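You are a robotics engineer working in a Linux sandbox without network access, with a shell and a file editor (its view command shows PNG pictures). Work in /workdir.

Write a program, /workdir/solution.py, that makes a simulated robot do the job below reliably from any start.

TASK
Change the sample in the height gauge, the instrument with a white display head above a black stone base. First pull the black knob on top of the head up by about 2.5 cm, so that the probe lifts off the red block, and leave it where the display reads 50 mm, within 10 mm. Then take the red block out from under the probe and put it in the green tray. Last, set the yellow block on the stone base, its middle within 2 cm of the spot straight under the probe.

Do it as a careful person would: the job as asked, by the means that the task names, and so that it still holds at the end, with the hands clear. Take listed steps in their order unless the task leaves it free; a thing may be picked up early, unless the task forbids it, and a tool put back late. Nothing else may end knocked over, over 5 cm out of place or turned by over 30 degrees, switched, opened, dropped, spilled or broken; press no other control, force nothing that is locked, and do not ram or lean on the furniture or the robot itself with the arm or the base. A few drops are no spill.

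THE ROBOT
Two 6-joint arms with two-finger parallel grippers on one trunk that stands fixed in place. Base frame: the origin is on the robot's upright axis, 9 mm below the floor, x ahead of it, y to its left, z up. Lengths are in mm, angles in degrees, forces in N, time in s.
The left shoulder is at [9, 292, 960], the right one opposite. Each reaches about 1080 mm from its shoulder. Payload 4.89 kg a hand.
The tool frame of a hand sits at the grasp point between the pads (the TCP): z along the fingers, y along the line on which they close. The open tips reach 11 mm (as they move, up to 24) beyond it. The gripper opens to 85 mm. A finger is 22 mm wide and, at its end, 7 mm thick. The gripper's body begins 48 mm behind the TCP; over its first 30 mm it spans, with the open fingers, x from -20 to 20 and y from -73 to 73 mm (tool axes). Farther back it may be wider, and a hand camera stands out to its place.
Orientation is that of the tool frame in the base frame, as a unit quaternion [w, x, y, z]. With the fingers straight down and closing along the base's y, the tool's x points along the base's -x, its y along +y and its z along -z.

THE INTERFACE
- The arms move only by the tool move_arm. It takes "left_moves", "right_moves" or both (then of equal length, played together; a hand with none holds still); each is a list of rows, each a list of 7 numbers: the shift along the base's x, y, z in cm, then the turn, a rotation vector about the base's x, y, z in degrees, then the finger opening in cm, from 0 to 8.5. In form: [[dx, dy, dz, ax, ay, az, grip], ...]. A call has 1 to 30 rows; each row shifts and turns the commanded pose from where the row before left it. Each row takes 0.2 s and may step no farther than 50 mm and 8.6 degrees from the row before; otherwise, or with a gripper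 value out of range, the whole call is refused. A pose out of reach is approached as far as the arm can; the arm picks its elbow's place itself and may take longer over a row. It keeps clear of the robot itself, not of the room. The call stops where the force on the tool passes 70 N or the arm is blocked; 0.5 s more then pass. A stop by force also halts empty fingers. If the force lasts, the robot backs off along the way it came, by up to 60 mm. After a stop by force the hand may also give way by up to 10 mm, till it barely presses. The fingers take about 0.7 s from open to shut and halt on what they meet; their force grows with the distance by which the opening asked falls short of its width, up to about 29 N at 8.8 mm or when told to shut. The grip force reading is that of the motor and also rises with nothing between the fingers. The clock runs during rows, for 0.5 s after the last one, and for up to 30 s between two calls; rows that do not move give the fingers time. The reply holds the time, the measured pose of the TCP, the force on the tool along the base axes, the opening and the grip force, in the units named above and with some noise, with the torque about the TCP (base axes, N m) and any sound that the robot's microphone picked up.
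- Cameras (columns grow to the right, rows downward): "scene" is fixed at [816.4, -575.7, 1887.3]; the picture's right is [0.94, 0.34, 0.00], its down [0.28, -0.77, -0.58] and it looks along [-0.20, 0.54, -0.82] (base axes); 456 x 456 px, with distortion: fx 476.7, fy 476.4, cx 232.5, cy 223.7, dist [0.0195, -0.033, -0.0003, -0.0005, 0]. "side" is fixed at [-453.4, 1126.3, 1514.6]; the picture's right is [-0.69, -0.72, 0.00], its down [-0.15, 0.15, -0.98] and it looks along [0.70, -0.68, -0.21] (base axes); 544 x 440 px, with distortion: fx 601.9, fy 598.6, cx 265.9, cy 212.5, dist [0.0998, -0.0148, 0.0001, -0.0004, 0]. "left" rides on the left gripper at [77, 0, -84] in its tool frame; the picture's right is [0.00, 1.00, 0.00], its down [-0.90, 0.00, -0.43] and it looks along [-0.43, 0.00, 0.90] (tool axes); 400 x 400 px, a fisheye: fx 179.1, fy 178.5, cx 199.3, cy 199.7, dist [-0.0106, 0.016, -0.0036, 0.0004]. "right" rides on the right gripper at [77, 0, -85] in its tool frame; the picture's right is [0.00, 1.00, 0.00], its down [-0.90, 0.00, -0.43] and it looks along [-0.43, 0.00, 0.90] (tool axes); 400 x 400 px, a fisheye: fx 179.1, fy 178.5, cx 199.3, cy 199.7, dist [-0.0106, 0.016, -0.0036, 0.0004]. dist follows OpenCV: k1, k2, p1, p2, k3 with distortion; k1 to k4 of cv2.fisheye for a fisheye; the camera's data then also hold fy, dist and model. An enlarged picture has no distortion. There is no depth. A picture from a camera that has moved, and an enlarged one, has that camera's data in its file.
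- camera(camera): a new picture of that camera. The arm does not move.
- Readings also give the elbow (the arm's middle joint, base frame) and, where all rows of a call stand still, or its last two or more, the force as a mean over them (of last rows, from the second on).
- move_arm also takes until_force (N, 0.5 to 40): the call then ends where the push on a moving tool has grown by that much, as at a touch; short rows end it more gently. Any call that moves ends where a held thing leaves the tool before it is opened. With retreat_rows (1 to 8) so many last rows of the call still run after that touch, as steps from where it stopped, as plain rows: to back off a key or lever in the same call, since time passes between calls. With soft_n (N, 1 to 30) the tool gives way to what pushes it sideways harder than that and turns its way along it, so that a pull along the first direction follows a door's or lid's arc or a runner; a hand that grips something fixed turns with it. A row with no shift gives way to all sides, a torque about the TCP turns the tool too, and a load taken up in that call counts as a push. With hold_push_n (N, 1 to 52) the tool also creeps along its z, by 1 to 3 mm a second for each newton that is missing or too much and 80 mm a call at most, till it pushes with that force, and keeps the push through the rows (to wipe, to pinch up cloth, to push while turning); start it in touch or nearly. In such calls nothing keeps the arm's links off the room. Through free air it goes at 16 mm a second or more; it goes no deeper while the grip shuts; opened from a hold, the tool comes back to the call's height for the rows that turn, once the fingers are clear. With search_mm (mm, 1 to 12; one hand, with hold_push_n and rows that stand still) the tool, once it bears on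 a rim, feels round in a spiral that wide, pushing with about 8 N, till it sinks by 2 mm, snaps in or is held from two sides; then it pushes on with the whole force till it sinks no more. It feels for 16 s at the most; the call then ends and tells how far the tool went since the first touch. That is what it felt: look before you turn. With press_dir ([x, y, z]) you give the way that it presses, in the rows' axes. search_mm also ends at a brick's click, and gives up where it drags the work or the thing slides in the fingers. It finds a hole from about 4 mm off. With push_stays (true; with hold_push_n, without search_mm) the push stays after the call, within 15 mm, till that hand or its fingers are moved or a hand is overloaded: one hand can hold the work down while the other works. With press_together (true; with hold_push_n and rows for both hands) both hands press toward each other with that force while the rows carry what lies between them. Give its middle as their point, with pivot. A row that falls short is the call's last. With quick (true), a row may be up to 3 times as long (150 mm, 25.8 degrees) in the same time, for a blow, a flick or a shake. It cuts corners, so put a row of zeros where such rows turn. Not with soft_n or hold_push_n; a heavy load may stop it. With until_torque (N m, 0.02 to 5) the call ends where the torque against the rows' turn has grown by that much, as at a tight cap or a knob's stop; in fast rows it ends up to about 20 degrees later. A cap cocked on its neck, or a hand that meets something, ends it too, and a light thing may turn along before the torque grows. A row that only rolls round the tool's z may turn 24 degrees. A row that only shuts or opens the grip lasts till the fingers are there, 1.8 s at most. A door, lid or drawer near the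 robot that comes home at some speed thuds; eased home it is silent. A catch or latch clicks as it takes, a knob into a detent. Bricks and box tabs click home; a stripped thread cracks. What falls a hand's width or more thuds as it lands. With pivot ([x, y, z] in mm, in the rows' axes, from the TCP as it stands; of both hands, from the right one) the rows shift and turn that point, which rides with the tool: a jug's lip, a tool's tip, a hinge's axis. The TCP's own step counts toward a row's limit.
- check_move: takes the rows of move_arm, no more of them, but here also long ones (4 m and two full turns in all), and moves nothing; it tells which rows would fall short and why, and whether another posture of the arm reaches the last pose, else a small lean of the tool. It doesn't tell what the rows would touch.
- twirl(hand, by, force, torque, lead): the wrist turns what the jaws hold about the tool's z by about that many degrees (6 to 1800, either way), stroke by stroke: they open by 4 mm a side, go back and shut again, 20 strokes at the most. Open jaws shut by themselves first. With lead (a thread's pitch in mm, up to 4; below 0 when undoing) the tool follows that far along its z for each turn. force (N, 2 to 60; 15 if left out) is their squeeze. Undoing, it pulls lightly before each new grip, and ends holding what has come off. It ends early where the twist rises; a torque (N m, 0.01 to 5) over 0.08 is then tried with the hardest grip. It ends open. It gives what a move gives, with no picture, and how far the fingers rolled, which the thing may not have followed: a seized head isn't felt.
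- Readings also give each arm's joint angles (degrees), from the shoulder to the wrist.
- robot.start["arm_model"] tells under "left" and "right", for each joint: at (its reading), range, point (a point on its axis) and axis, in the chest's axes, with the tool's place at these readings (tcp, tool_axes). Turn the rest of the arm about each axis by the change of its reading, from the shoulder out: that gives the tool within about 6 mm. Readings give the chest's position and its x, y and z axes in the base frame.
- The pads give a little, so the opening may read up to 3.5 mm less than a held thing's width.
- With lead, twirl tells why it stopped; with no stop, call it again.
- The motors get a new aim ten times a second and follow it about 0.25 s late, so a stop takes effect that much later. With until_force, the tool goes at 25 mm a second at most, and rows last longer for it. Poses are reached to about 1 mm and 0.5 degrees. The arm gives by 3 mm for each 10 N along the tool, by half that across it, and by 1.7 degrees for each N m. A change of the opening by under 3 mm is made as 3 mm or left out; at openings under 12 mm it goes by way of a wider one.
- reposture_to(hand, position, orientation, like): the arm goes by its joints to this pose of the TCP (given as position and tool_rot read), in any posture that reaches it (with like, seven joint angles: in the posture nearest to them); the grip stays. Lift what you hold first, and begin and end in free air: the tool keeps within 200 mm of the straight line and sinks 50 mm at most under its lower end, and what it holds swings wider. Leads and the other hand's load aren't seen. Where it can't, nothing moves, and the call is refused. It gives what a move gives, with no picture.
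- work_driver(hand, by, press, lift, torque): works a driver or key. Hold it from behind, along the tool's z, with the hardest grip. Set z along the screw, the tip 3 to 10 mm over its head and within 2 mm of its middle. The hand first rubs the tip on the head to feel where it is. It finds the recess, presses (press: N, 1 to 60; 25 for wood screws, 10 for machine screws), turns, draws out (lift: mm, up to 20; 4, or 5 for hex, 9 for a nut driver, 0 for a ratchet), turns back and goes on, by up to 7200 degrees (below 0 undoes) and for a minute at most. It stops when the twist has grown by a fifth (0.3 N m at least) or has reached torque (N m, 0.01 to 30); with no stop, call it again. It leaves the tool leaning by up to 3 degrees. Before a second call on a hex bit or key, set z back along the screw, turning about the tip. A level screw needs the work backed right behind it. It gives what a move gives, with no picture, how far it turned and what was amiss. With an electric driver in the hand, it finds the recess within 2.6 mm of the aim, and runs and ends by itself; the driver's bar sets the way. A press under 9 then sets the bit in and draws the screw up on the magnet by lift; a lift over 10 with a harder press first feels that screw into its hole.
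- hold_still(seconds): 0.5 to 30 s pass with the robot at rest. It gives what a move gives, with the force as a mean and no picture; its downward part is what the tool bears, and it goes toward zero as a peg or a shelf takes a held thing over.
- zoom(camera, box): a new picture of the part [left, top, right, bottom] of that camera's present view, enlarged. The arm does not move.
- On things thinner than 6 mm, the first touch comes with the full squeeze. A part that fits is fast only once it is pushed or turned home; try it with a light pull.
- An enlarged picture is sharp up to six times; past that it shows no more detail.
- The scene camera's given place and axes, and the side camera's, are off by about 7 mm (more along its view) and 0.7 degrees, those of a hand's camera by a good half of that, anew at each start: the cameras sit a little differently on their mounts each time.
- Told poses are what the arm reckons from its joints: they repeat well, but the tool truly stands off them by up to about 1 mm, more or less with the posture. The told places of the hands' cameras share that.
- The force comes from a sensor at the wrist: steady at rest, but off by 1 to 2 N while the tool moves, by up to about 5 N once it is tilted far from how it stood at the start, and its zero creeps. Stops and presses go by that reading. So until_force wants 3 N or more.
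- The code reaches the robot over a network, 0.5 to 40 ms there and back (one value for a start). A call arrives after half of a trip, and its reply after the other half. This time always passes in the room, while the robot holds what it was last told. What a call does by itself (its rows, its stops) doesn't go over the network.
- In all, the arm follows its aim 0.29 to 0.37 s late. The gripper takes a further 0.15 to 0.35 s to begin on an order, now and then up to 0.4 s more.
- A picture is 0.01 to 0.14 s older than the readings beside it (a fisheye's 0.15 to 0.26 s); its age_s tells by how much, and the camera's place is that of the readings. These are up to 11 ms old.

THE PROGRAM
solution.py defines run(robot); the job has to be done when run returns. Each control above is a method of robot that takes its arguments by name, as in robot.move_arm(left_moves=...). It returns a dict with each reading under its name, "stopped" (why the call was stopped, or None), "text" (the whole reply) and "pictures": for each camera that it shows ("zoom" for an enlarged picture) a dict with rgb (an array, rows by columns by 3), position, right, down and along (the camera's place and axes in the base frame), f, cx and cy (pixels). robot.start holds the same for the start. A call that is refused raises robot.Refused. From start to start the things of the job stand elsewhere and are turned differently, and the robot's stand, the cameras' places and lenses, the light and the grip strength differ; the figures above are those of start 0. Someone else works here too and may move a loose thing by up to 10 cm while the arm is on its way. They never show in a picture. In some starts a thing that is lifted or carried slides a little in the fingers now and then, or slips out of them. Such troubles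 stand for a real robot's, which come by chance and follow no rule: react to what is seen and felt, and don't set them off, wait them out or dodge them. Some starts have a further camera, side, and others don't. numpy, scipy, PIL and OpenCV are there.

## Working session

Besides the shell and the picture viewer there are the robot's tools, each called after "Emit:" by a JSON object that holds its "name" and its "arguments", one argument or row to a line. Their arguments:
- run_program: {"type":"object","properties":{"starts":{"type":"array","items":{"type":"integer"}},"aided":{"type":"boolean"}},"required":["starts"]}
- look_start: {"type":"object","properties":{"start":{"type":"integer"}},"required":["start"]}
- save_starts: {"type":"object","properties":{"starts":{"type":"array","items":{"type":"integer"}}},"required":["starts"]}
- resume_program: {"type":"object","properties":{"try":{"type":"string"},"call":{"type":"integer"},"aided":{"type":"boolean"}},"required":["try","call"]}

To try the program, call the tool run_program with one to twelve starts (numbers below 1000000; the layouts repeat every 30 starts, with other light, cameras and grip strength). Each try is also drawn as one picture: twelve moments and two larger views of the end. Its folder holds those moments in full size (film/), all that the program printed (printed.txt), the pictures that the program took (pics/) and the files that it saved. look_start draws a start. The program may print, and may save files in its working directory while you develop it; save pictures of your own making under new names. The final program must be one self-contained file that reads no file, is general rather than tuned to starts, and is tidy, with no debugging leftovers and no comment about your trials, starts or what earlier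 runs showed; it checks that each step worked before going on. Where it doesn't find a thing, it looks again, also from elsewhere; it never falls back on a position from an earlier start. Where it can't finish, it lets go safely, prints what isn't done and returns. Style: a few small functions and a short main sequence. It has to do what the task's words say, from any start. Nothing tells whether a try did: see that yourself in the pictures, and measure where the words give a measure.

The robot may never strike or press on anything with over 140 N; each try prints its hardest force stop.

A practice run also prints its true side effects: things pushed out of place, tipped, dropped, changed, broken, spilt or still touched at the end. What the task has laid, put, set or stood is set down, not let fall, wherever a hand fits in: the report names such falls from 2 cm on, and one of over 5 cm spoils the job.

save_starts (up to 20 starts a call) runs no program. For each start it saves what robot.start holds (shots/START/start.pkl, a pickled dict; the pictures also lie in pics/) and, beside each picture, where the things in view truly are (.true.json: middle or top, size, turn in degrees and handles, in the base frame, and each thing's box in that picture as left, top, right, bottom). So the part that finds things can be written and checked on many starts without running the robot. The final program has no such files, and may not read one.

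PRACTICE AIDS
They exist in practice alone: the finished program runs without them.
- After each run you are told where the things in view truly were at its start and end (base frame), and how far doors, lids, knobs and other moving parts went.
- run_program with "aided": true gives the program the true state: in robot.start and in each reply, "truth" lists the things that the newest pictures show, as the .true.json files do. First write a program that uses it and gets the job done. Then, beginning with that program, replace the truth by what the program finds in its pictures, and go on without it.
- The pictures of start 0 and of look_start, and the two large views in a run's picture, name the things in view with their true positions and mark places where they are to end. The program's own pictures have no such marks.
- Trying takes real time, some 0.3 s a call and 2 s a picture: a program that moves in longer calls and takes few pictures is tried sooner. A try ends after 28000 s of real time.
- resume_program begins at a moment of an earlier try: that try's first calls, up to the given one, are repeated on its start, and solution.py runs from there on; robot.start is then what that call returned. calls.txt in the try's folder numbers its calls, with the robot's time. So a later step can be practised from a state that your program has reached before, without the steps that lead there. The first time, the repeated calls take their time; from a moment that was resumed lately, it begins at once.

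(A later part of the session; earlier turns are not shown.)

```bash
cd /workdir; cat > summ.py <<'E'
import pickle,json,numpy as np
from PIL import Image
ims=[]
for i in range(30):
    s=pickle.load(open(f'shots/{i}/start.pkl','rb'))
    t={x['name']:x for x in json.load(open(f'shots/{i}/pics/000_scene.true.json'))['things']}
    p=s['pictures']['scene']
    print(i,'cams',list(s['pictures']),p['position'],p['along'],p['f'],p['rgb'].shape,s['left_position'],s['chest position'], s['pictures']['left']['rgb'].shape,s['pictures']['left']['f'])
    for n,x in t.items():
        print('    ',n,{k:v for k,v in x.items() if k not in('name','box','moves','axis','tilt')})
    ims.append(Image.fromarray(p['rgb']).resize((456,456)))
for k in range(3):
    m=Image.new('RGB',(456*4,456*3))
    for j,im in enumerate(ims[k*12:k*12+12]): m.paste(im,(456*(j%4),456*(j//4)))
    m.save(f'pics/m{k}.png')
E
python3 summ.py
```

```text
0 cams ['scene', 'right', 'left', 'side'] [ 816.4 -575.7 1887.3] [-0.1966  0.5422 -0.8169] 476.7 (456, 456, 3) [353.5, 160.4, 1303.9] [-0.1, 0.1, 960.0] (400, 400, 3) 179.1
     height gauge probe {'centre': [829.0, 122.0, 1072.0], 'handles': [[829.0, 122.0, 1132.0]], 'now': 46.4, 'shut_open': [0.0, 70.0]}
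     test block {'centre': [829.0, 122.0, 905.0], 'size': [50.0, 40.0, 22.0], 'yaw': -89.0, 'foot_top_z': [894.0, 916.0]}
     finished parts tray {'centre': [962.0, -131.0, 879.0], 'size': [179.0, 140.0, 40.0], 'yaw': -9.0, 'foot_top_z': [859.0, 899.0]}
     marked drilling block {'centre': [757.0, -19.0, 870.0], 'size': [50.0, 40.0, 22.0], 'yaw': 30.0, 'foot_top_z': [859.0, 881.0]}
     height gauge anvil {'top': [829.0, 122.0, 894.0], 'size': [100.0, 100.0], 'yaw': -89.0}
1 cams ['scene', 'right', 'left', 'side'] [1247.  -391.6 2040.6] [-0.5254  0.3527 -0.7743] 615.4 (456, 456, 3) [402.1, 251.1, 1296.6] [-0.1, 0.0, 959.9] (400, 400, 3) 179.1
     height gauge probe {'centre': [741.0, 240.0, 1065.0], 'handles': [[741.0, 240.0, 1125.0]], 'now': 46.4, 'shut_open': [0.0, 70.0]}
     test block {'centre': [741.0, 240.0, 898.0], 'size': [50.0, 40.0, 22.0], 'yaw': -84.0, 'foot_top_z': [887.0, 909.0]}
     finished parts tray {'centre': [730.0, -71.0, 872.0], 'size': [179.0, 140.0, 40.0], 'yaw': 3.0, 'foot_top_z': [852.0, 892.0]}
     marked drilling block {'centre': [643.0, 42.0, 863.0], 'size': [50.0, 40.0, 22.0], 'yaw': 113.0, 'foot_top_z': [852.0, 874.0]}
     height gauge anvil {'top': [741.0, 240.0, 887.0], 'size': [100.0, 100.0], 'yaw': -84.0}
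     height gauge zero button {'centre': [713.0, 237.0, 1048.0], 'handles': [[710.0, 236.0, 1048.0]], 'now': -0.0, 'shut_open': [0.0, 3.0]}
2 cams ['scene', 'right', 'left', 'side'] [ 713.2 1038.6 1701.9] [ 0.0918 -0.751  -0.6539] 369.5 (456, 456, 3) [425.1, 365.3, 1299.0] [-0.1, -0.1, 959.9] (400, 400, 3) 179.1
     height gauge probe {'centre': [1065.0, 533.0, 1068.0], 'handles': [[1065.0, 533.0, 1128.0]], 'now': 46.4, 'shut_open': [0.0, 70.0]}
     test block {'centre': [1065.0, 533.0, 900.0], 'size': [50.0, 40.0, 22.0], 'yaw': -131.0, 'foot_top_z': [889.0, 911.0]}
     finished parts tray {'centre': [967.0, 106.0, 874.0], 'size': [179.0, 140.0, 40.0], 'yaw': 0.0, 'foot_top_z': [854.0, 894.0]}
     marked drilling block {'centre': [918.0, 408.0, 865.0], 'size': [50.0, 40.0, 22.0], 'yaw': -52.0, 'foot_top_z': [854.0, 876.0]}
     height gauge anvil {'top': [1065.0, 533.0, 889.0], 'size': [100.0, 100.0], 'yaw': -131.0}
     bench vice handle {'centre': [601.0, 323.0, 899.0], 'handles': [[575.0, 346.0, 870.0]], 'pivot': [625.0, 302.0, 930.0], 'now': 0.0, 'shut_open': [0.0, 360.0]}
3 cams ['scene', 'right', 'left', 'side'] [ 831.6  602.5 1731.7] [-0.213  -0.7195 -0.661 ] 436.2 (456, 456, 3) [369.1, 120.5, 1285.4] [0.1, 0.1, 960.0] (400, 400, 3) 179.1
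     height gauge probe {'centre': [844.0, 42.0, 1054.0], 'handles': [[844.0, 42.0, 1114.0]], 'now': 46.4, 'shut_open': [0.0, 70.0]}
     test block {'centre': [844.0, 42.0, 886.0], 'size': [50.0, 40.0, 22.0], 'yaw': -93.0, 'foot_top_z': [875.0, 897.0]}
     finished parts tray {'centre': [961.0, -275.0, 860.0], 'size': [179.0, 140.0, 40.0], 'yaw': 152.0, 'foot_top_z': [840.0, 880.0]}
     marked drilling block {'centre': [759.0, -170.0, 851.0], 'size': [50.0, 40.0, 22.0], 'yaw': 179.0, 'foot_top_z': [840.0, 862.0]}
     height gauge anvil {'top': [844.0, 42.0, 875.0], 'size': [100.0, 100.0], 'yaw': -93.0}
4 cams ['scene', 'right', 'left', 'side'] [1206.9 -538.8 1706. ] [-0.5152  0.5503 -0.6571] 385.1 (456, 456, 3) [387.0, 274.3, 1304.6] [0.0, -0.1, 960.0] (400, 400, 3) 179.1
     height gauge probe {'centre': [733.0, 290.0, 1073.0], 'handles': [[733.0, 290.0, 1133.0]], 'now': 46.4, 'shut_open': [0.0, 70.0]}
     test block {'centre': [733.0, 290.0, 906.0], 'size': [50.0, 40.0, 22.0], 'yaw': -87.0, 'foot_top_z': [895.0, 917.0]}
     finished parts tray {'centre': [1020.0, -18.0, 880.0], 'size': [179.0, 140.0, 40.0], 'yaw': 127.0, 'foot_top_z': [860.0, 900.0]}
     marked drilling block {'centre': [644.0, 5.0, 871.0], 'size': [50.0, 40.0, 22.0], 'yaw': 59.0, 'foot_top_z': [860.0, 882.0]}
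     height gauge anvil {'top': [733.0, 290.0, 895.0], 'size': [100.0, 100.0], 'yaw': -87.0}
     height gauge zero button {'centre': [705.0, 289.0, 1056.0], 'handles': [[702.0, 289.0, 1056.0]], 'now': -0.0, 'shut_open': [0.0, 3.0]}
5 cams ['scene', 'right', 'left', 'side'] [1032.  -510.2 1901.9] [-0.3412  0.4236 -0.8391] 401.6 (456, 456, 3) [357.2, 151.5, 1301.6] [0.1, -0.1, 959.9] (400, 400, 3) 179.1
     height gauge probe {'centre': [878.0, 96.0, 1070.0], 'handles': [[878.0, 96.0, 1130.0]], 'now': 46.4, 'shut_open': [0.0, 70.0]}
     test block {'centre': [878.0, 96.0, 902.0], 'size': [50.0, 40.0, 22.0], 'yaw': -91.0, 'foot_top_z': [891.0, 913.0]}
     finished parts tray {'centre': [907.0, -213.0, 876.0], 'size': [179.0, 140.0, 40.0], 'yaw': 137.0, 'foot_top_z': [856.0, 896.0]}
     marked drilling block {'centre': [732.0, -84.0, 867.0], 'size': [50.0, 40.0, 22.0], 'yaw': 34.0, 'foot_top_z': [856.0, 878.0]}
     height gauge anvil {'top': [878.0, 96.0, 891.0], 'size': [100.0, 100.0], 'yaw': -91.0}
6 cams ['scene', 'right', 'left', 'side'] [ 988.5  381.4 1732.1] [-0.4171 -0.6495 -0.6358] 410.2 (456, 456, 3) [386.5, 32.7, 1347.4] [0.0, -0.0, 960.1] (400, 400, 3) 179.1
     height gauge probe {'centre': [844.0, -251.0, 1068.0], 'handles': [[844.0, -251.0, 1128.0]], 'now': 46.4, 'shut_open': [0.0, 70.0]}
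     test block {'centre': [844.0, -251.0, 901.0], 'size': [50.0, 40.0, 22.0], 'yaw': -133.0, 'foot_top_z': [890.0, 912.0]}
     finished parts tray {'centre': [910.0, -587.0, 875.0], 'size': [179.0, 140.0, 40.0], 'yaw': -131.0, 'foot_top_z': [855.0, 895.0]}
     marked drilling block {'centre': [636.0, -311.0, 866.0], 'size': [50.0, 40.0, 22.0], 'yaw': 51.0, 'foot_top_z': [855.0, 877.0]}
     height gauge anvil {'top': [844.0, -251.0, 890.0], 'size': [100.0, 100.0], 'yaw': -133.0}
7 cams ['scene', 'right', 'left', 'side'] [ 625.7 -411.6 1916.9] [ 0.0761  0.6136 -0.7859] 438.7 (456, 456, 3) [370.2, 296.6, 1293.6] [-0.0, 0.1, 960.0] (400, 400, 3) 179.1
     height gauge probe {'centre': [775.0, 347.0, 1063.0], 'handles': [[775.0, 347.0, 1123.0]], 'now': 46.4, 'shut_open': [0.0, 70.0]}
     test block {'centre': [775.0, 347.0, 895.0], 'size': [50.0, 40.0, 22.0], 'yaw': -93.0, 'foot_top_z': [884.0, 906.0]}
     finished parts tray {'centre': [983.0, -6.0, 869.0], 'size': [179.0, 140.0, 40.0], 'yaw': -61.0, 'foot_top_z': [849.0, 889.0]}
     marked drilling block {'centre': [670.0, 111.0, 860.0], 'size': [50.0, 40.0, 22.0], 'yaw': 34.0, 'foot_top_z': [849.0, 871.0]}
     height gauge anvil {'top': [775.0, 347.0, 884.0], 'size': [100.0, 100.0], 'yaw': -93.0}
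8 cams ['scene', 'right', 'left', 'side'] [ 767.8 -974.2 1894.9] [-0.0728  0.5848 -0.8079] 401.5 (456, 456, 3) [386.6, -34.3, 1337.8] [0.1, -0.0, 959.9] (400, 400, 3) 179.1
     height gauge probe {'centre': [1025.0, -310.0, 1061.0], 'handles': [[1025.0, -310.0, 1121.0]], 'now': 46.4, 'shut_open': [0.0, 70.0]}
     test block {'centre': [1025.0, -310.0, 893.0], 'size': [50.0, 40.0, 22.0], 'yaw': -134.0, 'foot_top_z': [882.0, 904.0]}
     finished parts tray {'centre': [997.0, -618.0, 867.0], 'size': [179.0, 140.0, 40.0], 'yaw': -138.0, 'foot_top_z': [847.0, 887.0]}
     marked drilling block {'centre': [785.0, -412.0, 858.0], 'size': [50.0, 40.0, 22.0], 'yaw': -66.0, 'foot_top_z': [847.0, 869.0]}
     height gauge anvil {'top': [1025.0, -310.0, 882.0], 'size': [100.0, 100.0], 'yaw': -134.0}
9 cams ['scene', 'right', 'left', 'side'] [ 797.6  734.8 1786.3] [-0.1298 -0.6996 -0.7027] 432.0 (456, 456, 3) [349.7, 169.1, 1294.6] [-0.0, -0.1, 960.0] (400, 400, 3) 179.1
     height gauge probe {'centre': [789.0, 210.0, 1064.0], 'handles': [[789.0, 210.0, 1124.0]], 'now': 46.4, 'shut_open': [0.0, 70.0]}
     test block {'centre': [789.0, 210.0, 896.0], 'size': [50.0, 40.0, 22.0], 'yaw': -84.0, 'foot_top_z': [885.0, 907.0]}
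     finished parts tray {'centre': [1052.0, -82.0, 870.0], 'size': [179.0, 140.0, 40.0], 'yaw': 81.0, 'foot_top_z': [850.0, 890.0]}
     marked drilling block {'centre': [700.0, 75.0, 861.0], 'size': [50.0, 40.0, 22.0], 'yaw': 138.0, 'foot_top_z': [850.0, 872.0]}
     height gauge anvil {'top': [789.0, 210.0, 885.0], 'size': [100.0, 100.0], 'yaw': -84.0}
10 cams ['scene', 'right', 'left', 'side'] [ 908.4  918.9 1949.6] [-0.2175 -0.7126 -0.667 ] 585.3 (456, 456, 3) [342.2, 183.0, 1332.0] [0.2, -0.1, 960.0] (400, 400, 3) 179.1
     height gauge probe {'centre': [855.0, 163.0, 1055.0], 'handles': [[855.0, 163.0, 1115.0]], 'now': 46.4, 'shut_open': [0.0, 70.0]}
     test block {'centre': [855.0, 163.0, 887.0], 'size': [50.0, 40.0, 22.0], 'yaw': -87.0, 'foot_top_z': [876.0, 898.0]}
     finished parts tray {'centre': [920.0, -198.0, 861.0], 'size': [179.0, 140.0, 40.0], 'yaw': -22.0, 'foot_top_z': [841.0, 881.0]}
     marked drilling block {'centre': [779.0, -41.0, 852.0], 'size': [50.0, 40.0, 22.0], 'yaw': 135.0, 'foot_top_z': [841.0, 863.0]}
     height gauge anvil {'top': [855.0, 163.0, 876.0], 'size': [100.0, 100.0], 'yaw': -87.0}
11 cams ['scene', 'right', 'left', 'side'] [1048.8  704.2 2048. ] [-0.2647 -0.6364 -0.7245] 537.4 (456, 456, 3) [383.1, 61.8, 1340.4] [-0.1, 0.1, 959.8] (400, 400, 3) 179.1
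     height gauge probe {'centre': [885.0, -30.0, 1059.0], 'handles': [[885.0, -30.0, 1119.0]], 'now': 46.4, 'shut_open': [0.0, 70.0]}
     test block {'centre': [885.0, -30.0, 892.0], 'size': [50.0, 40.0, 22.0], 'yaw': -97.0, 'foot_top_z': [881.0, 903.0]}
     finished parts tray {'centre': [1015.0, -433.0, 866.0], 'size': [179.0, 140.0, 40.0], 'yaw': 133.0, 'foot_top_z': [846.0, 886.0]}
     marked drilling block {'centre': [765.0, -41.0, 857.0], 'size': [50.0, 40.0, 22.0], 'yaw': -148.0, 'foot_top_z': [846.0, 868.0]}
     height gauge anvil {'top': [885.0, -30.0, 881.0], 'size': [100.0, 100.0], 'yaw': -97.0}
12 cams ['scene', 'right', 'left', 'side'] [1094.6 -580.9 1855.5] [-0.3825  0.4655 -0.7981] 404.8 (456, 456, 3) [363.7, 135.1, 1298.6] [-0.0, -0.1, 960.0] (400, 400, 3) 179.1
     height gauge probe {'centre': [846.0, 102.0, 1067.0], 'handles': [[846.0, 102.0, 1127.0]], 'now': 46.4, 'shut_open': [0.0, 70.0]}
     test block {'centre': [846.0, 102.0, 900.0], 'size': [50.0, 40.0, 22.0], 'yaw': -85.0, 'foot_top_z': [889.0, 911.0]}
     finished parts tray {'centre': [937.0, -227.0, 874.0], 'size': [179.0, 140.0, 40.0], 'yaw': 128.0, 'foot_top_z': [854.0, 894.0]}
     marked drilling block {'centre': [721.0, -115.0, 865.0], 'size': [50.0, 40.0, 22.0], 'yaw': 155.0, 'foot_top_z': [854.0, 876.0]}
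     height gauge anvil {'top': [846.0, 102.0, 889.0], 'size': [100.0, 100.0], 'yaw': -85.0}
13 cams ['scene', 'right', 'left', 'side'] [ 376.6 -329.9 1815. ] [ 0.3862  0.5945 -0.7052] 601.6 (456, 456, 3) [402.1, 390.8, 1292.2] [-0.1, 0.1, 960.1] (400, 400, 3) 179.1
     height gauge probe {'centre': [737.0, 290.0, 1061.0], 'handles': [[737.0, 290.0, 1121.0]], 'now': 46.4, 'shut_open': [0.0, 70.0]}
     test block {'centre': [737.0, 290.0, 894.0], 'size': [50.0, 40.0, 22.0], 'yaw': -86.0, 'foot_top_z': [883.0, 905.0]}
     finished parts tray {'centre': [857.0, 82.0, 868.0], 'size': [179.0, 140.0, 40.0], 'yaw': 16.0, 'foot_top_z': [848.0, 888.0]}
     marked drilling block {'centre': [596.0, 184.0, 859.0], 'size': [50.0, 40.0, 22.0], 'yaw': 70.0, 'foot_top_z': [848.0, 870.0]}
     height gauge anvil {'top': [737.0, 290.0, 883.0], 'size': [100.0, 100.0], 'yaw': -86.0}
     height gauge zero button {'centre': [709.0, 287.0, 1044.0], 'handles': [[707.0, 287.0, 1044.0]], 'now': -0.0, 'shut_open': [0.0, 3.0]}
14 cams ['scene', 'right', 'left', 'side'] [  101.6 -1235.4  1931.3] [ 0.3793  0.4718 -0.7959] 488.9 (456, 456, 3) [383.5, -55.3, 1291.5] [0.0, -0.1, 960.0] (400, 400, 3) 179.1
     height gauge probe {'centre': [593.0, -621.0, 1060.0], 'handles': [[593.0, -621.0, 1120.0]], 'now': 46.4, 'shut_open': [0.0, 70.0]}
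     test block {'centre': [593.0, -621.0, 892.0], 'size': [50.0, 40.0, 22.0], 'yaw': -134.0, 'foot_top_z': [881.0, 903.0]}
     finished parts tray {'centre': [545.0, -1019.0, 866.0], 'size': [179.0, 140.0, 40.0], 'yaw': 89.0, 'foot_top_z': [846.0, 886.0]}
     marked drilling block {'centre': [463.0, -691.0, 857.0], 'size': [50.0, 40.0, 22.0], 'yaw': 48.0, 'foot_top_z': [846.0, 868.0]}
     height gauge anvil {'top': [593.0, -621.0, 881.0], 'size': [100.0, 100.0], 'yaw': -134.0}
     height gauge zero button {'centre': [573.0, -601.0, 1042.0], 'handles': [[571.0, -599.0, 1042.0]], 'now': -0.0, 'shut_open': [0.0, 3.0]}
15 cams ['scene', 'right', 'left', 'side'] [ 771.5 -785.5 1874.7] [-0.0649  0.6587 -0.7496] 409.9 (456, 456, 3) [353.4, 160.1, 1285.4] [-0.0, 0.1, 959.9] (400, 400, 3) 179.1
     height gauge probe {'centre': [870.0, 129.0, 1054.0], 'handles': [[870.0, 129.0, 1114.0]], 'now': 46.4, 'shut_open': [0.0, 70.0]}
     test block {'centre': [870.0, 129.0, 887.0], 'size': [50.0, 40.0, 22.0], 'yaw': -94.0, 'foot_top_z': [876.0, 898.0]}
     finished parts tray {'centre': [1065.0, -282.0, 861.0], 'size': [179.0, 140.0, 40.0], 'yaw': -152.0, 'foot_top_z': [841.0, 881.0]}
     marked drilling block {'centre': [734.0, -71.0, 852.0], 'size': [50.0, 40.0, 22.0], 'yaw': 172.0, 'foot_top_z': [841.0, 863.0]}
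     height gauge anvil {'top': [870.0, 129.0, 876.0], 'size': [100.0, 100.0], 'yaw': -94.0}
16 cams ['scene', 'right', 'left', 'side'] [ 335.8 -587.6 1927.2] [ 0.5128  0.4019 -0.7586] 594.0 (456, 456, 3) [381.7, 66.7, 1305.5] [0.0, -0.0, 959.9] (400, 400, 3) 179.1
     height gauge probe {'centre': [906.0, -84.0, 1074.0], 'handles': [[906.0, -84.0, 1134.0]], 'now': 46.4, 'shut_open': [0.0, 70.0]}
     test block {'centre': [906.0, -84.0, 906.0], 'size': [50.0, 40.0, 22.0], 'yaw': -97.0, 'foot_top_z': [895.0, 917.0]}
     finished parts tray {'centre': [998.0, -333.0, 880.0], 'size': [179.0, 140.0, 40.0], 'yaw': 54.0, 'foot_top_z': [860.0, 900.0]}
     marked drilling block {'centre': [763.0, -303.0, 871.0], 'size': [50.0, 40.0, 22.0], 'yaw': 96.0, 'foot_top_z': [860.0, 882.0]}
     height gauge anvil {'top': [906.0, -84.0, 895.0], 'size': [100.0, 100.0], 'yaw': -97.0}
17 cams ['scene', 'right', 'left', 'side'] [1218.  -349.7 1861.8] [-0.4679  0.367  -0.804 ] 393.6 (456, 456, 3) [337.9, 190.5, 1301.2] [-0.2, 0.0, 960.2] (400, 400, 3) 179.1
     height gauge probe {'centre': [912.0, 213.0, 1070.0], 'handles': [[912.0, 213.0, 1130.0]], 'now': 46.4, 'shut_open': [0.0, 70.0]}
     test block {'centre': [912.0, 213.0, 902.0], 'size': [50.0, 40.0, 22.0], 'yaw': -89.0, 'foot_top_z': [891.0, 913.0]}
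     finished parts tray {'centre': [986.0, -101.0, 876.0], 'size': [179.0, 140.0, 40.0], 'yaw': 167.0, 'foot_top_z': [856.0, 896.0]}
     marked drilling block {'centre': [822.0, 2.0, 867.0], 'size': [50.0, 40.0, 22.0], 'yaw': -151.0, 'foot_top_z': [856.0, 878.0]}
     height gauge anvil {'top': [912.0, 213.0, 891.0], 'size': [100.0, 100.0], 'yaw': -89.0}
18 cams ['scene', 'right', 'left', 'side'] [1167.  -646.4 2126.5] [-0.6834  0.1108 -0.7216] 471.4 (456, 456, 3) [384.3, -53.1, 1289.1] [-0.0, -0.1, 960.0] (400, 400, 3) 179.1
     height gauge probe {'centre': [207.0, -906.0, 1058.0], 'handles': [[207.0, -906.0, 1117.0]], 'now': 46.4, 'shut_open': [0.0, 70.0]}
     test block {'centre': [207.0, -906.0, 890.0], 'size': [50.0, 40.0, 22.0], 'yaw': -175.0, 'foot_top_z': [879.0, 901.0]}
     finished parts tray {'centre': [-16.0, -993.0, 864.0], 'size': [179.0, 140.0, 40.0], 'yaw': 31.0, 'foot_top_z': [844.0, 884.0]}
     marked drilling block {'centre': [94.0, -746.0, 855.0], 'size': [50.0, 40.0, 22.0], 'yaw': -61.0, 'foot_top_z': [844.0, 866.0]}
     height gauge anvil {'top': [207.0, -906.0, 879.0], 'size': [100.0, 100.0], 'yaw': -175.0}
19 cams ['scene', 'right', 'left', 'side'] [  930.9 -1058.8  1720.9] [-0.2881  0.6575 -0.6962] 396.5 (456, 456, 3) [387.4, -20.0, 1295.3] [-0.1, 0.2, 960.0] (400, 400, 3) 179.1
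     height gauge probe {'centre': [815.0, -274.0, 1064.0], 'handles': [[815.0, -274.0, 1124.0]], 'now': 46.4, 'shut_open': [0.0, 70.0]}
     test block {'centre': [815.0, -274.0, 897.0], 'size': [50.0, 40.0, 22.0], 'yaw': -139.0, 'foot_top_z': [886.0, 908.0]}
     finished parts tray {'centre': [881.0, -597.0, 871.0], 'size': [179.0, 140.0, 40.0], 'yaw': 59.0, 'foot_top_z': [851.0, 891.0]}
     marked drilling block {'centre': [607.0, -327.0, 862.0], 'size': [50.0, 40.0, 22.0], 'yaw': 50.0, 'foot_top_z': [851.0, 873.0]}
     height gauge anvil {'top': [815.0, -274.0, 886.0], 'size': [100.0, 100.0], 'yaw': -139.0}
20 cams ['scene', 'right', 'left', 'side'] [ 863.1   70.5 1955.2] [-0.4685  0.382  -0.7966] 358.5 (456, 456, 3) [96.1, 770.1, 1304.7] [-0.1, 0.1, 960.1] (400, 400, 3) 179.1
     height gauge probe {'centre': [500.0, 764.0, 1073.0], 'handles': [[500.0, 764.0, 1133.0]], 'now': 46.4, 'shut_open': [0.0, 70.0]}
     test block {'centre': [500.0, 764.0, 905.0], 'size': [50.0, 40.0, 22.0], 'yaw': -44.0, 'foot_top_z': [894.0, 916.0]}
     finished parts tray {'centre': [796.0, 671.0, 879.0], 'size': [179.0, 140.0, 40.0], 'yaw': 172.0, 'foot_top_z': [859.0, 899.0]}
     marked drilling block {'centre': [444.0, 588.0, 870.0], 'size': [50.0, 40.0, 22.0], 'yaw': -167.0, 'foot_top_z': [859.0, 881.0]}
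     height gauge anvil {'top': [500.0, 764.0, 894.0], 'size': [100.0, 100.0], 'yaw': -44.0}
     bend tester lever {'centre': [203.0, 1042.0, 1235.0], 'handles': [[173.0, 1012.0, 1315.0]], 'pivot': [248.0, 1091.0, 1109.0], 'now': -0.0, 'shut_open': [0.0, 70.0]}
     bend tester zero button {'centre': [136.0, 1062.0, 1104.0], 'handles': [[134.0, 1060.0, 1104.0]], 'now': -0.0, 'shut_open': [0.0, 3.0]}
     bend tester ram {'centre': [166.0, 1094.0, 1028.0], 'now': -0.0, 'shut_open': [0.0, 50.0]}
21 cams ['scene', 'right', 'left', 'side'] [ 748.7  213.2 1795.8] [-0.2653 -0.6371 -0.7237] 499.1 (456, 456, 3) [381.9, -69.6, 1302.3] [0.1, -0.1, 960.1] (400, 400, 3) 179.1
     height gauge probe {'centre': [750.0, -391.0, 1070.0], 'handles': [[750.0, -391.0, 1130.0]], 'now': 46.4, 'shut_open': [0.0, 70.0]}
     test block {'centre': [750.0, -391.0, 903.0], 'size': [50.0, 40.0, 22.0], 'yaw': -133.0, 'foot_top_z': [892.0, 914.0]}
     finished parts tray {'centre': [564.0, -839.0, 877.0], 'size': [179.0, 140.0, 40.0], 'yaw': 123.0, 'foot_top_z': [857.0, 897.0]}
     marked drilling block {'centre': [529.0, -533.0, 868.0], 'size': [50.0, 40.0, 22.0], 'yaw': 32.0, 'foot_top_z': [857.0, 879.0]}
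     height gauge anvil {'top': [750.0, -391.0, 892.0], 'size': [100.0, 100.0], 'yaw': -133.0}
22 cams ['scene', 'right', 'left', 'side'] [ 734.  -353.1 1982.2] [-0.1849  0.4824 -0.8562] 354.5 (456, 456, 3) [306.1, 677.4, 1291.1] [0.1, -0.1, 960.0] (400, 400, 3) 179.1
     height gauge probe {'centre': [735.0, 289.0, 1060.0], 'handles': [[735.0, 289.0, 1120.0]], 'now': 46.4, 'shut_open': [0.0, 70.0]}
     test block {'centre': [735.0, 289.0, 892.0], 'size': [50.0, 40.0, 22.0], 'yaw': -88.0, 'foot_top_z': [881.0, 903.0]}
     finished parts tray {'centre': [742.0, -132.0, 866.0], 'size': [179.0, 140.0, 40.0], 'yaw': -72.0, 'foot_top_z': [846.0, 886.0]}
     marked drilling block {'centre': [586.0, 53.0, 857.0], 'size': [50.0, 40.0, 22.0], 'yaw': 167.0, 'foot_top_z': [846.0, 868.0]}
     height gauge anvil {'top': [735.0, 289.0, 881.0], 'size': [100.0, 100.0], 'yaw': -88.0}
23 cams ['scene', 'right', 'left', 'side'] [ 464.   704.5 2030.9] [ 0.203  -0.6924 -0.6923] 615.4 (456, 456, 3) [382.4, 65.0, 1292.9] [0.1, 0.2, 960.1] (400, 400, 3) 179.1
     height gauge probe {'centre': [840.0, -120.0, 1062.0], 'handles': [[840.0, -120.0, 1122.0]], 'now': 46.4, 'shut_open': [0.0, 70.0]}
     test block {'centre': [840.0, -120.0, 894.0], 'size': [50.0, 40.0, 22.0], 'yaw': -89.0, 'foot_top_z': [883.0, 905.0]}
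     finished parts tray {'centre': [999.0, -516.0, 868.0], 'size': [179.0, 140.0, 40.0], 'yaw': 83.0, 'foot_top_z': [848.0, 888.0]}
     marked drilling block {'centre': [814.0, -298.0, 859.0], 'size': [50.0, 40.0, 22.0], 'yaw': 34.0, 'foot_top_z': [848.0, 870.0]}
     height gauge anvil {'top': [840.0, -120.0, 883.0], 'size': [100.0, 100.0], 'yaw': -89.0}
24 cams ['scene', 'right', 'left', 'side'] [ 996.8 -502.9 1843.6] [-0.3725  0.4864 -0.7904] 430.4 (456, 456, 3) [333.0, 199.4, 1304.5] [0.2, 0.1, 960.0] (400, 400, 3) 179.1
     height gauge probe {'centre': [763.0, 155.0, 1073.0], 'handles': [[763.0, 155.0, 1133.0]], 'now': 46.4, 'shut_open': [0.0, 70.0]}
     test block {'centre': [763.0, 155.0, 906.0], 'size': [50.0, 40.0, 22.0], 'yaw': -86.0, 'foot_top_z': [895.0, 917.0]}
     finished parts tray {'centre': [945.0, -37.0, 880.0], 'size': [179.0, 140.0, 40.0], 'yaw': 63.0, 'foot_top_z': [860.0, 900.0]}
     marked drilling block {'centre': [657.0, -98.0, 871.0], 'size': [50.0, 40.0, 22.0], 'yaw': -14.0, 'foot_top_z': [860.0, 882.0]}
     height gauge anvil {'top': [763.0, 155.0, 895.0], 'size': [100.0, 100.0], 'yaw': -86.0}
25 cams ['scene', 'right', 'left', 'side'] [ 939.3  840.  2014.6] [-0.3251 -0.6018 -0.7294] 362.0 (456, 456, 3) [345.2, 638.8, 1285.4] [-0.0, 0.2, 959.9] (400, 400, 3) 179.1
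     height gauge probe {'centre': [806.0, 194.0, 1054.0], 'handles': [[806.0, 194.0, 1114.0]], 'now': 46.4, 'shut_open': [0.0, 70.0]}
     test block {'centre': [806.0, 194.0, 886.0], 'size': [50.0, 40.0, 22.0], 'yaw': -86.0, 'foot_top_z': [875.0, 897.0]}
     finished parts tray {'centre': [1034.0, -184.0, 860.0], 'size': [179.0, 140.0, 40.0], 'yaw': 32.0, 'foot_top_z': [840.0, 880.0]}
     marked drilling block {'centre': [723.0, -63.0, 851.0], 'size': [50.0, 40.0, 22.0], 'yaw': -54.0, 'foot_top_z': [840.0, 862.0]}
     height gauge anvil {'top': [806.0, 194.0, 875.0], 'size': [100.0, 100.0], 'yaw': -86.0}
26 cams ['scene', 'right', 'left', 'side'] [1166.4  241.9 1727.1] [-0.5608 -0.5505 -0.6184] 460.5 (456, 456, 3) [384.0, -56.6, 1318.1] [-0.1, 0.1, 960.1] (400, 400, 3) 179.1
     height gauge probe {'centre': [776.0, -203.0, 1060.0], 'handles': [[776.0, -203.0, 1120.0]], 'now': 46.4, 'shut_open': [0.0, 70.0]}
     test block {'centre': [776.0, -203.0, 892.0], 'size': [50.0, 40.0, 22.0], 'yaw': -129.0, 'foot_top_z': [881.0, 903.0]}
     finished parts tray {'centre': [791.0, -670.0, 866.0], 'size': [179.0, 140.0, 40.0], 'yaw': 2.0, 'foot_top_z': [846.0, 886.0]}
     marked drilling block {'centre': [570.0, -329.0, 857.0], 'size': [50.0, 40.0, 22.0], 'yaw': 159.0, 'foot_top_z': [846.0, 868.0]}
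     height gauge anvil {'top': [776.0, -203.0, 881.0], 'size': [100.0, 100.0], 'yaw': -129.0}
27 cams ['scene', 'right', 'left', 'side'] [ 519.9   80.6 1933.1] [ 0.0211 -0.6731 -0.7392] 615.4 (456, 456, 3) [380.8, -74.2, 1320.3] [-0.1, 0.1, 960.0] (400, 400, 3) 179.1
     height gauge probe {'centre': [732.0, -588.0, 1058.0], 'handles': [[732.0, -588.0, 1118.0]], 'now': 46.4, 'shut_open': [0.0, 70.0]}
     test block {'centre': [732.0, -588.0, 890.0], 'size': [50.0, 40.0, 22.0], 'yaw': -142.0, 'foot_top_z': [879.0, 901.0]}
     finished parts tray {'centre': [600.0, -1034.0, 864.0], 'size': [179.0, 140.0, 40.0], 'yaw': -131.0, 'foot_top_z': [844.0, 884.0]}
     marked drilling block {'centre': [477.0, -690.0, 855.0], 'size': [50.0, 40.0, 22.0], 'yaw': -20.0, 'foot_top_z': [844.0, 866.0]}
     height gauge anvil {'top': [732.0, -588.0, 879.0], 'size': [100.0, 100.0], 'yaw': -142.0}
28 cams ['scene', 'right', 'left', 'side'] [1062.4  162.5 2039.6] [-0.4887 -0.4149 -0.7675] 615.4 (456, 456, 3) [385.6, -43.1, 1291.0] [-0.1, 0.1, 959.9] (400, 400, 3) 179.1
     height gauge probe {'centre': [779.0, -389.0, 1059.0], 'handles': [[779.0, -389.0, 1119.0]], 'now': 46.4, 'shut_open': [0.0, 70.0]}
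     test block {'centre': [779.0, -389.0, 892.0], 'size': [50.0, 40.0, 22.0], 'yaw': -129.0, 'foot_top_z': [881.0, 903.0]}
     finished parts tray {'centre': [451.0, -644.0, 866.0], 'size': [179.0, 140.0, 40.0], 'yaw': 50.0, 'foot_top_z': [846.0, 886.0]}
     marked drilling block {'centre': [615.0, -389.0, 857.0], 'size': [50.0, 40.0, 22.0], 'yaw': 101.0, 'foot_top_z': [846.0, 868.0]}
     height gauge anvil {'top': [779.0, -389.0, 881.0], 'size': [100.0, 100.0], 'yaw': -129.0}
29 cams ['scene', 'right', 'left', 'side'] [ 1084.9 -1566.9  1867.4] [-0.3344  0.7264 -0.6004] 516.9 (456, 456, 3) [387.9, -27.5, 1327.6] [-0.0, -0.0, 960.1] (400, 400, 3) 179.1
     height gauge probe {'centre': [745.0, -385.0, 1069.0], 'handles': [[745.0, -385.0, 1129.0]], 'now': 46.4, 'shut_open': [0.0, 70.0]}
     test block {'centre': [745.0, -385.0, 901.0], 'size': [50.0, 40.0, 22.0], 'yaw': -129.0, 'foot_top_z': [890.0, 912.0]}
     finished parts tray {'centre': [757.0, -834.0, 875.0], 'size': [179.0, 140.0, 40.0], 'yaw': 8.0, 'foot_top_z': [855.0, 895.0]}
     marked drilling block {'centre': [617.0, -459.0, 866.0], 'size': [50.0, 40.0, 22.0], 'yaw': 64.0, 'foot_top_z': [855.0, 877.0]}
     height gauge anvil {'top': [745.0, -385.0, 890.0], 'size': [100.0, 100.0], 'yaw': -129.0}
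```

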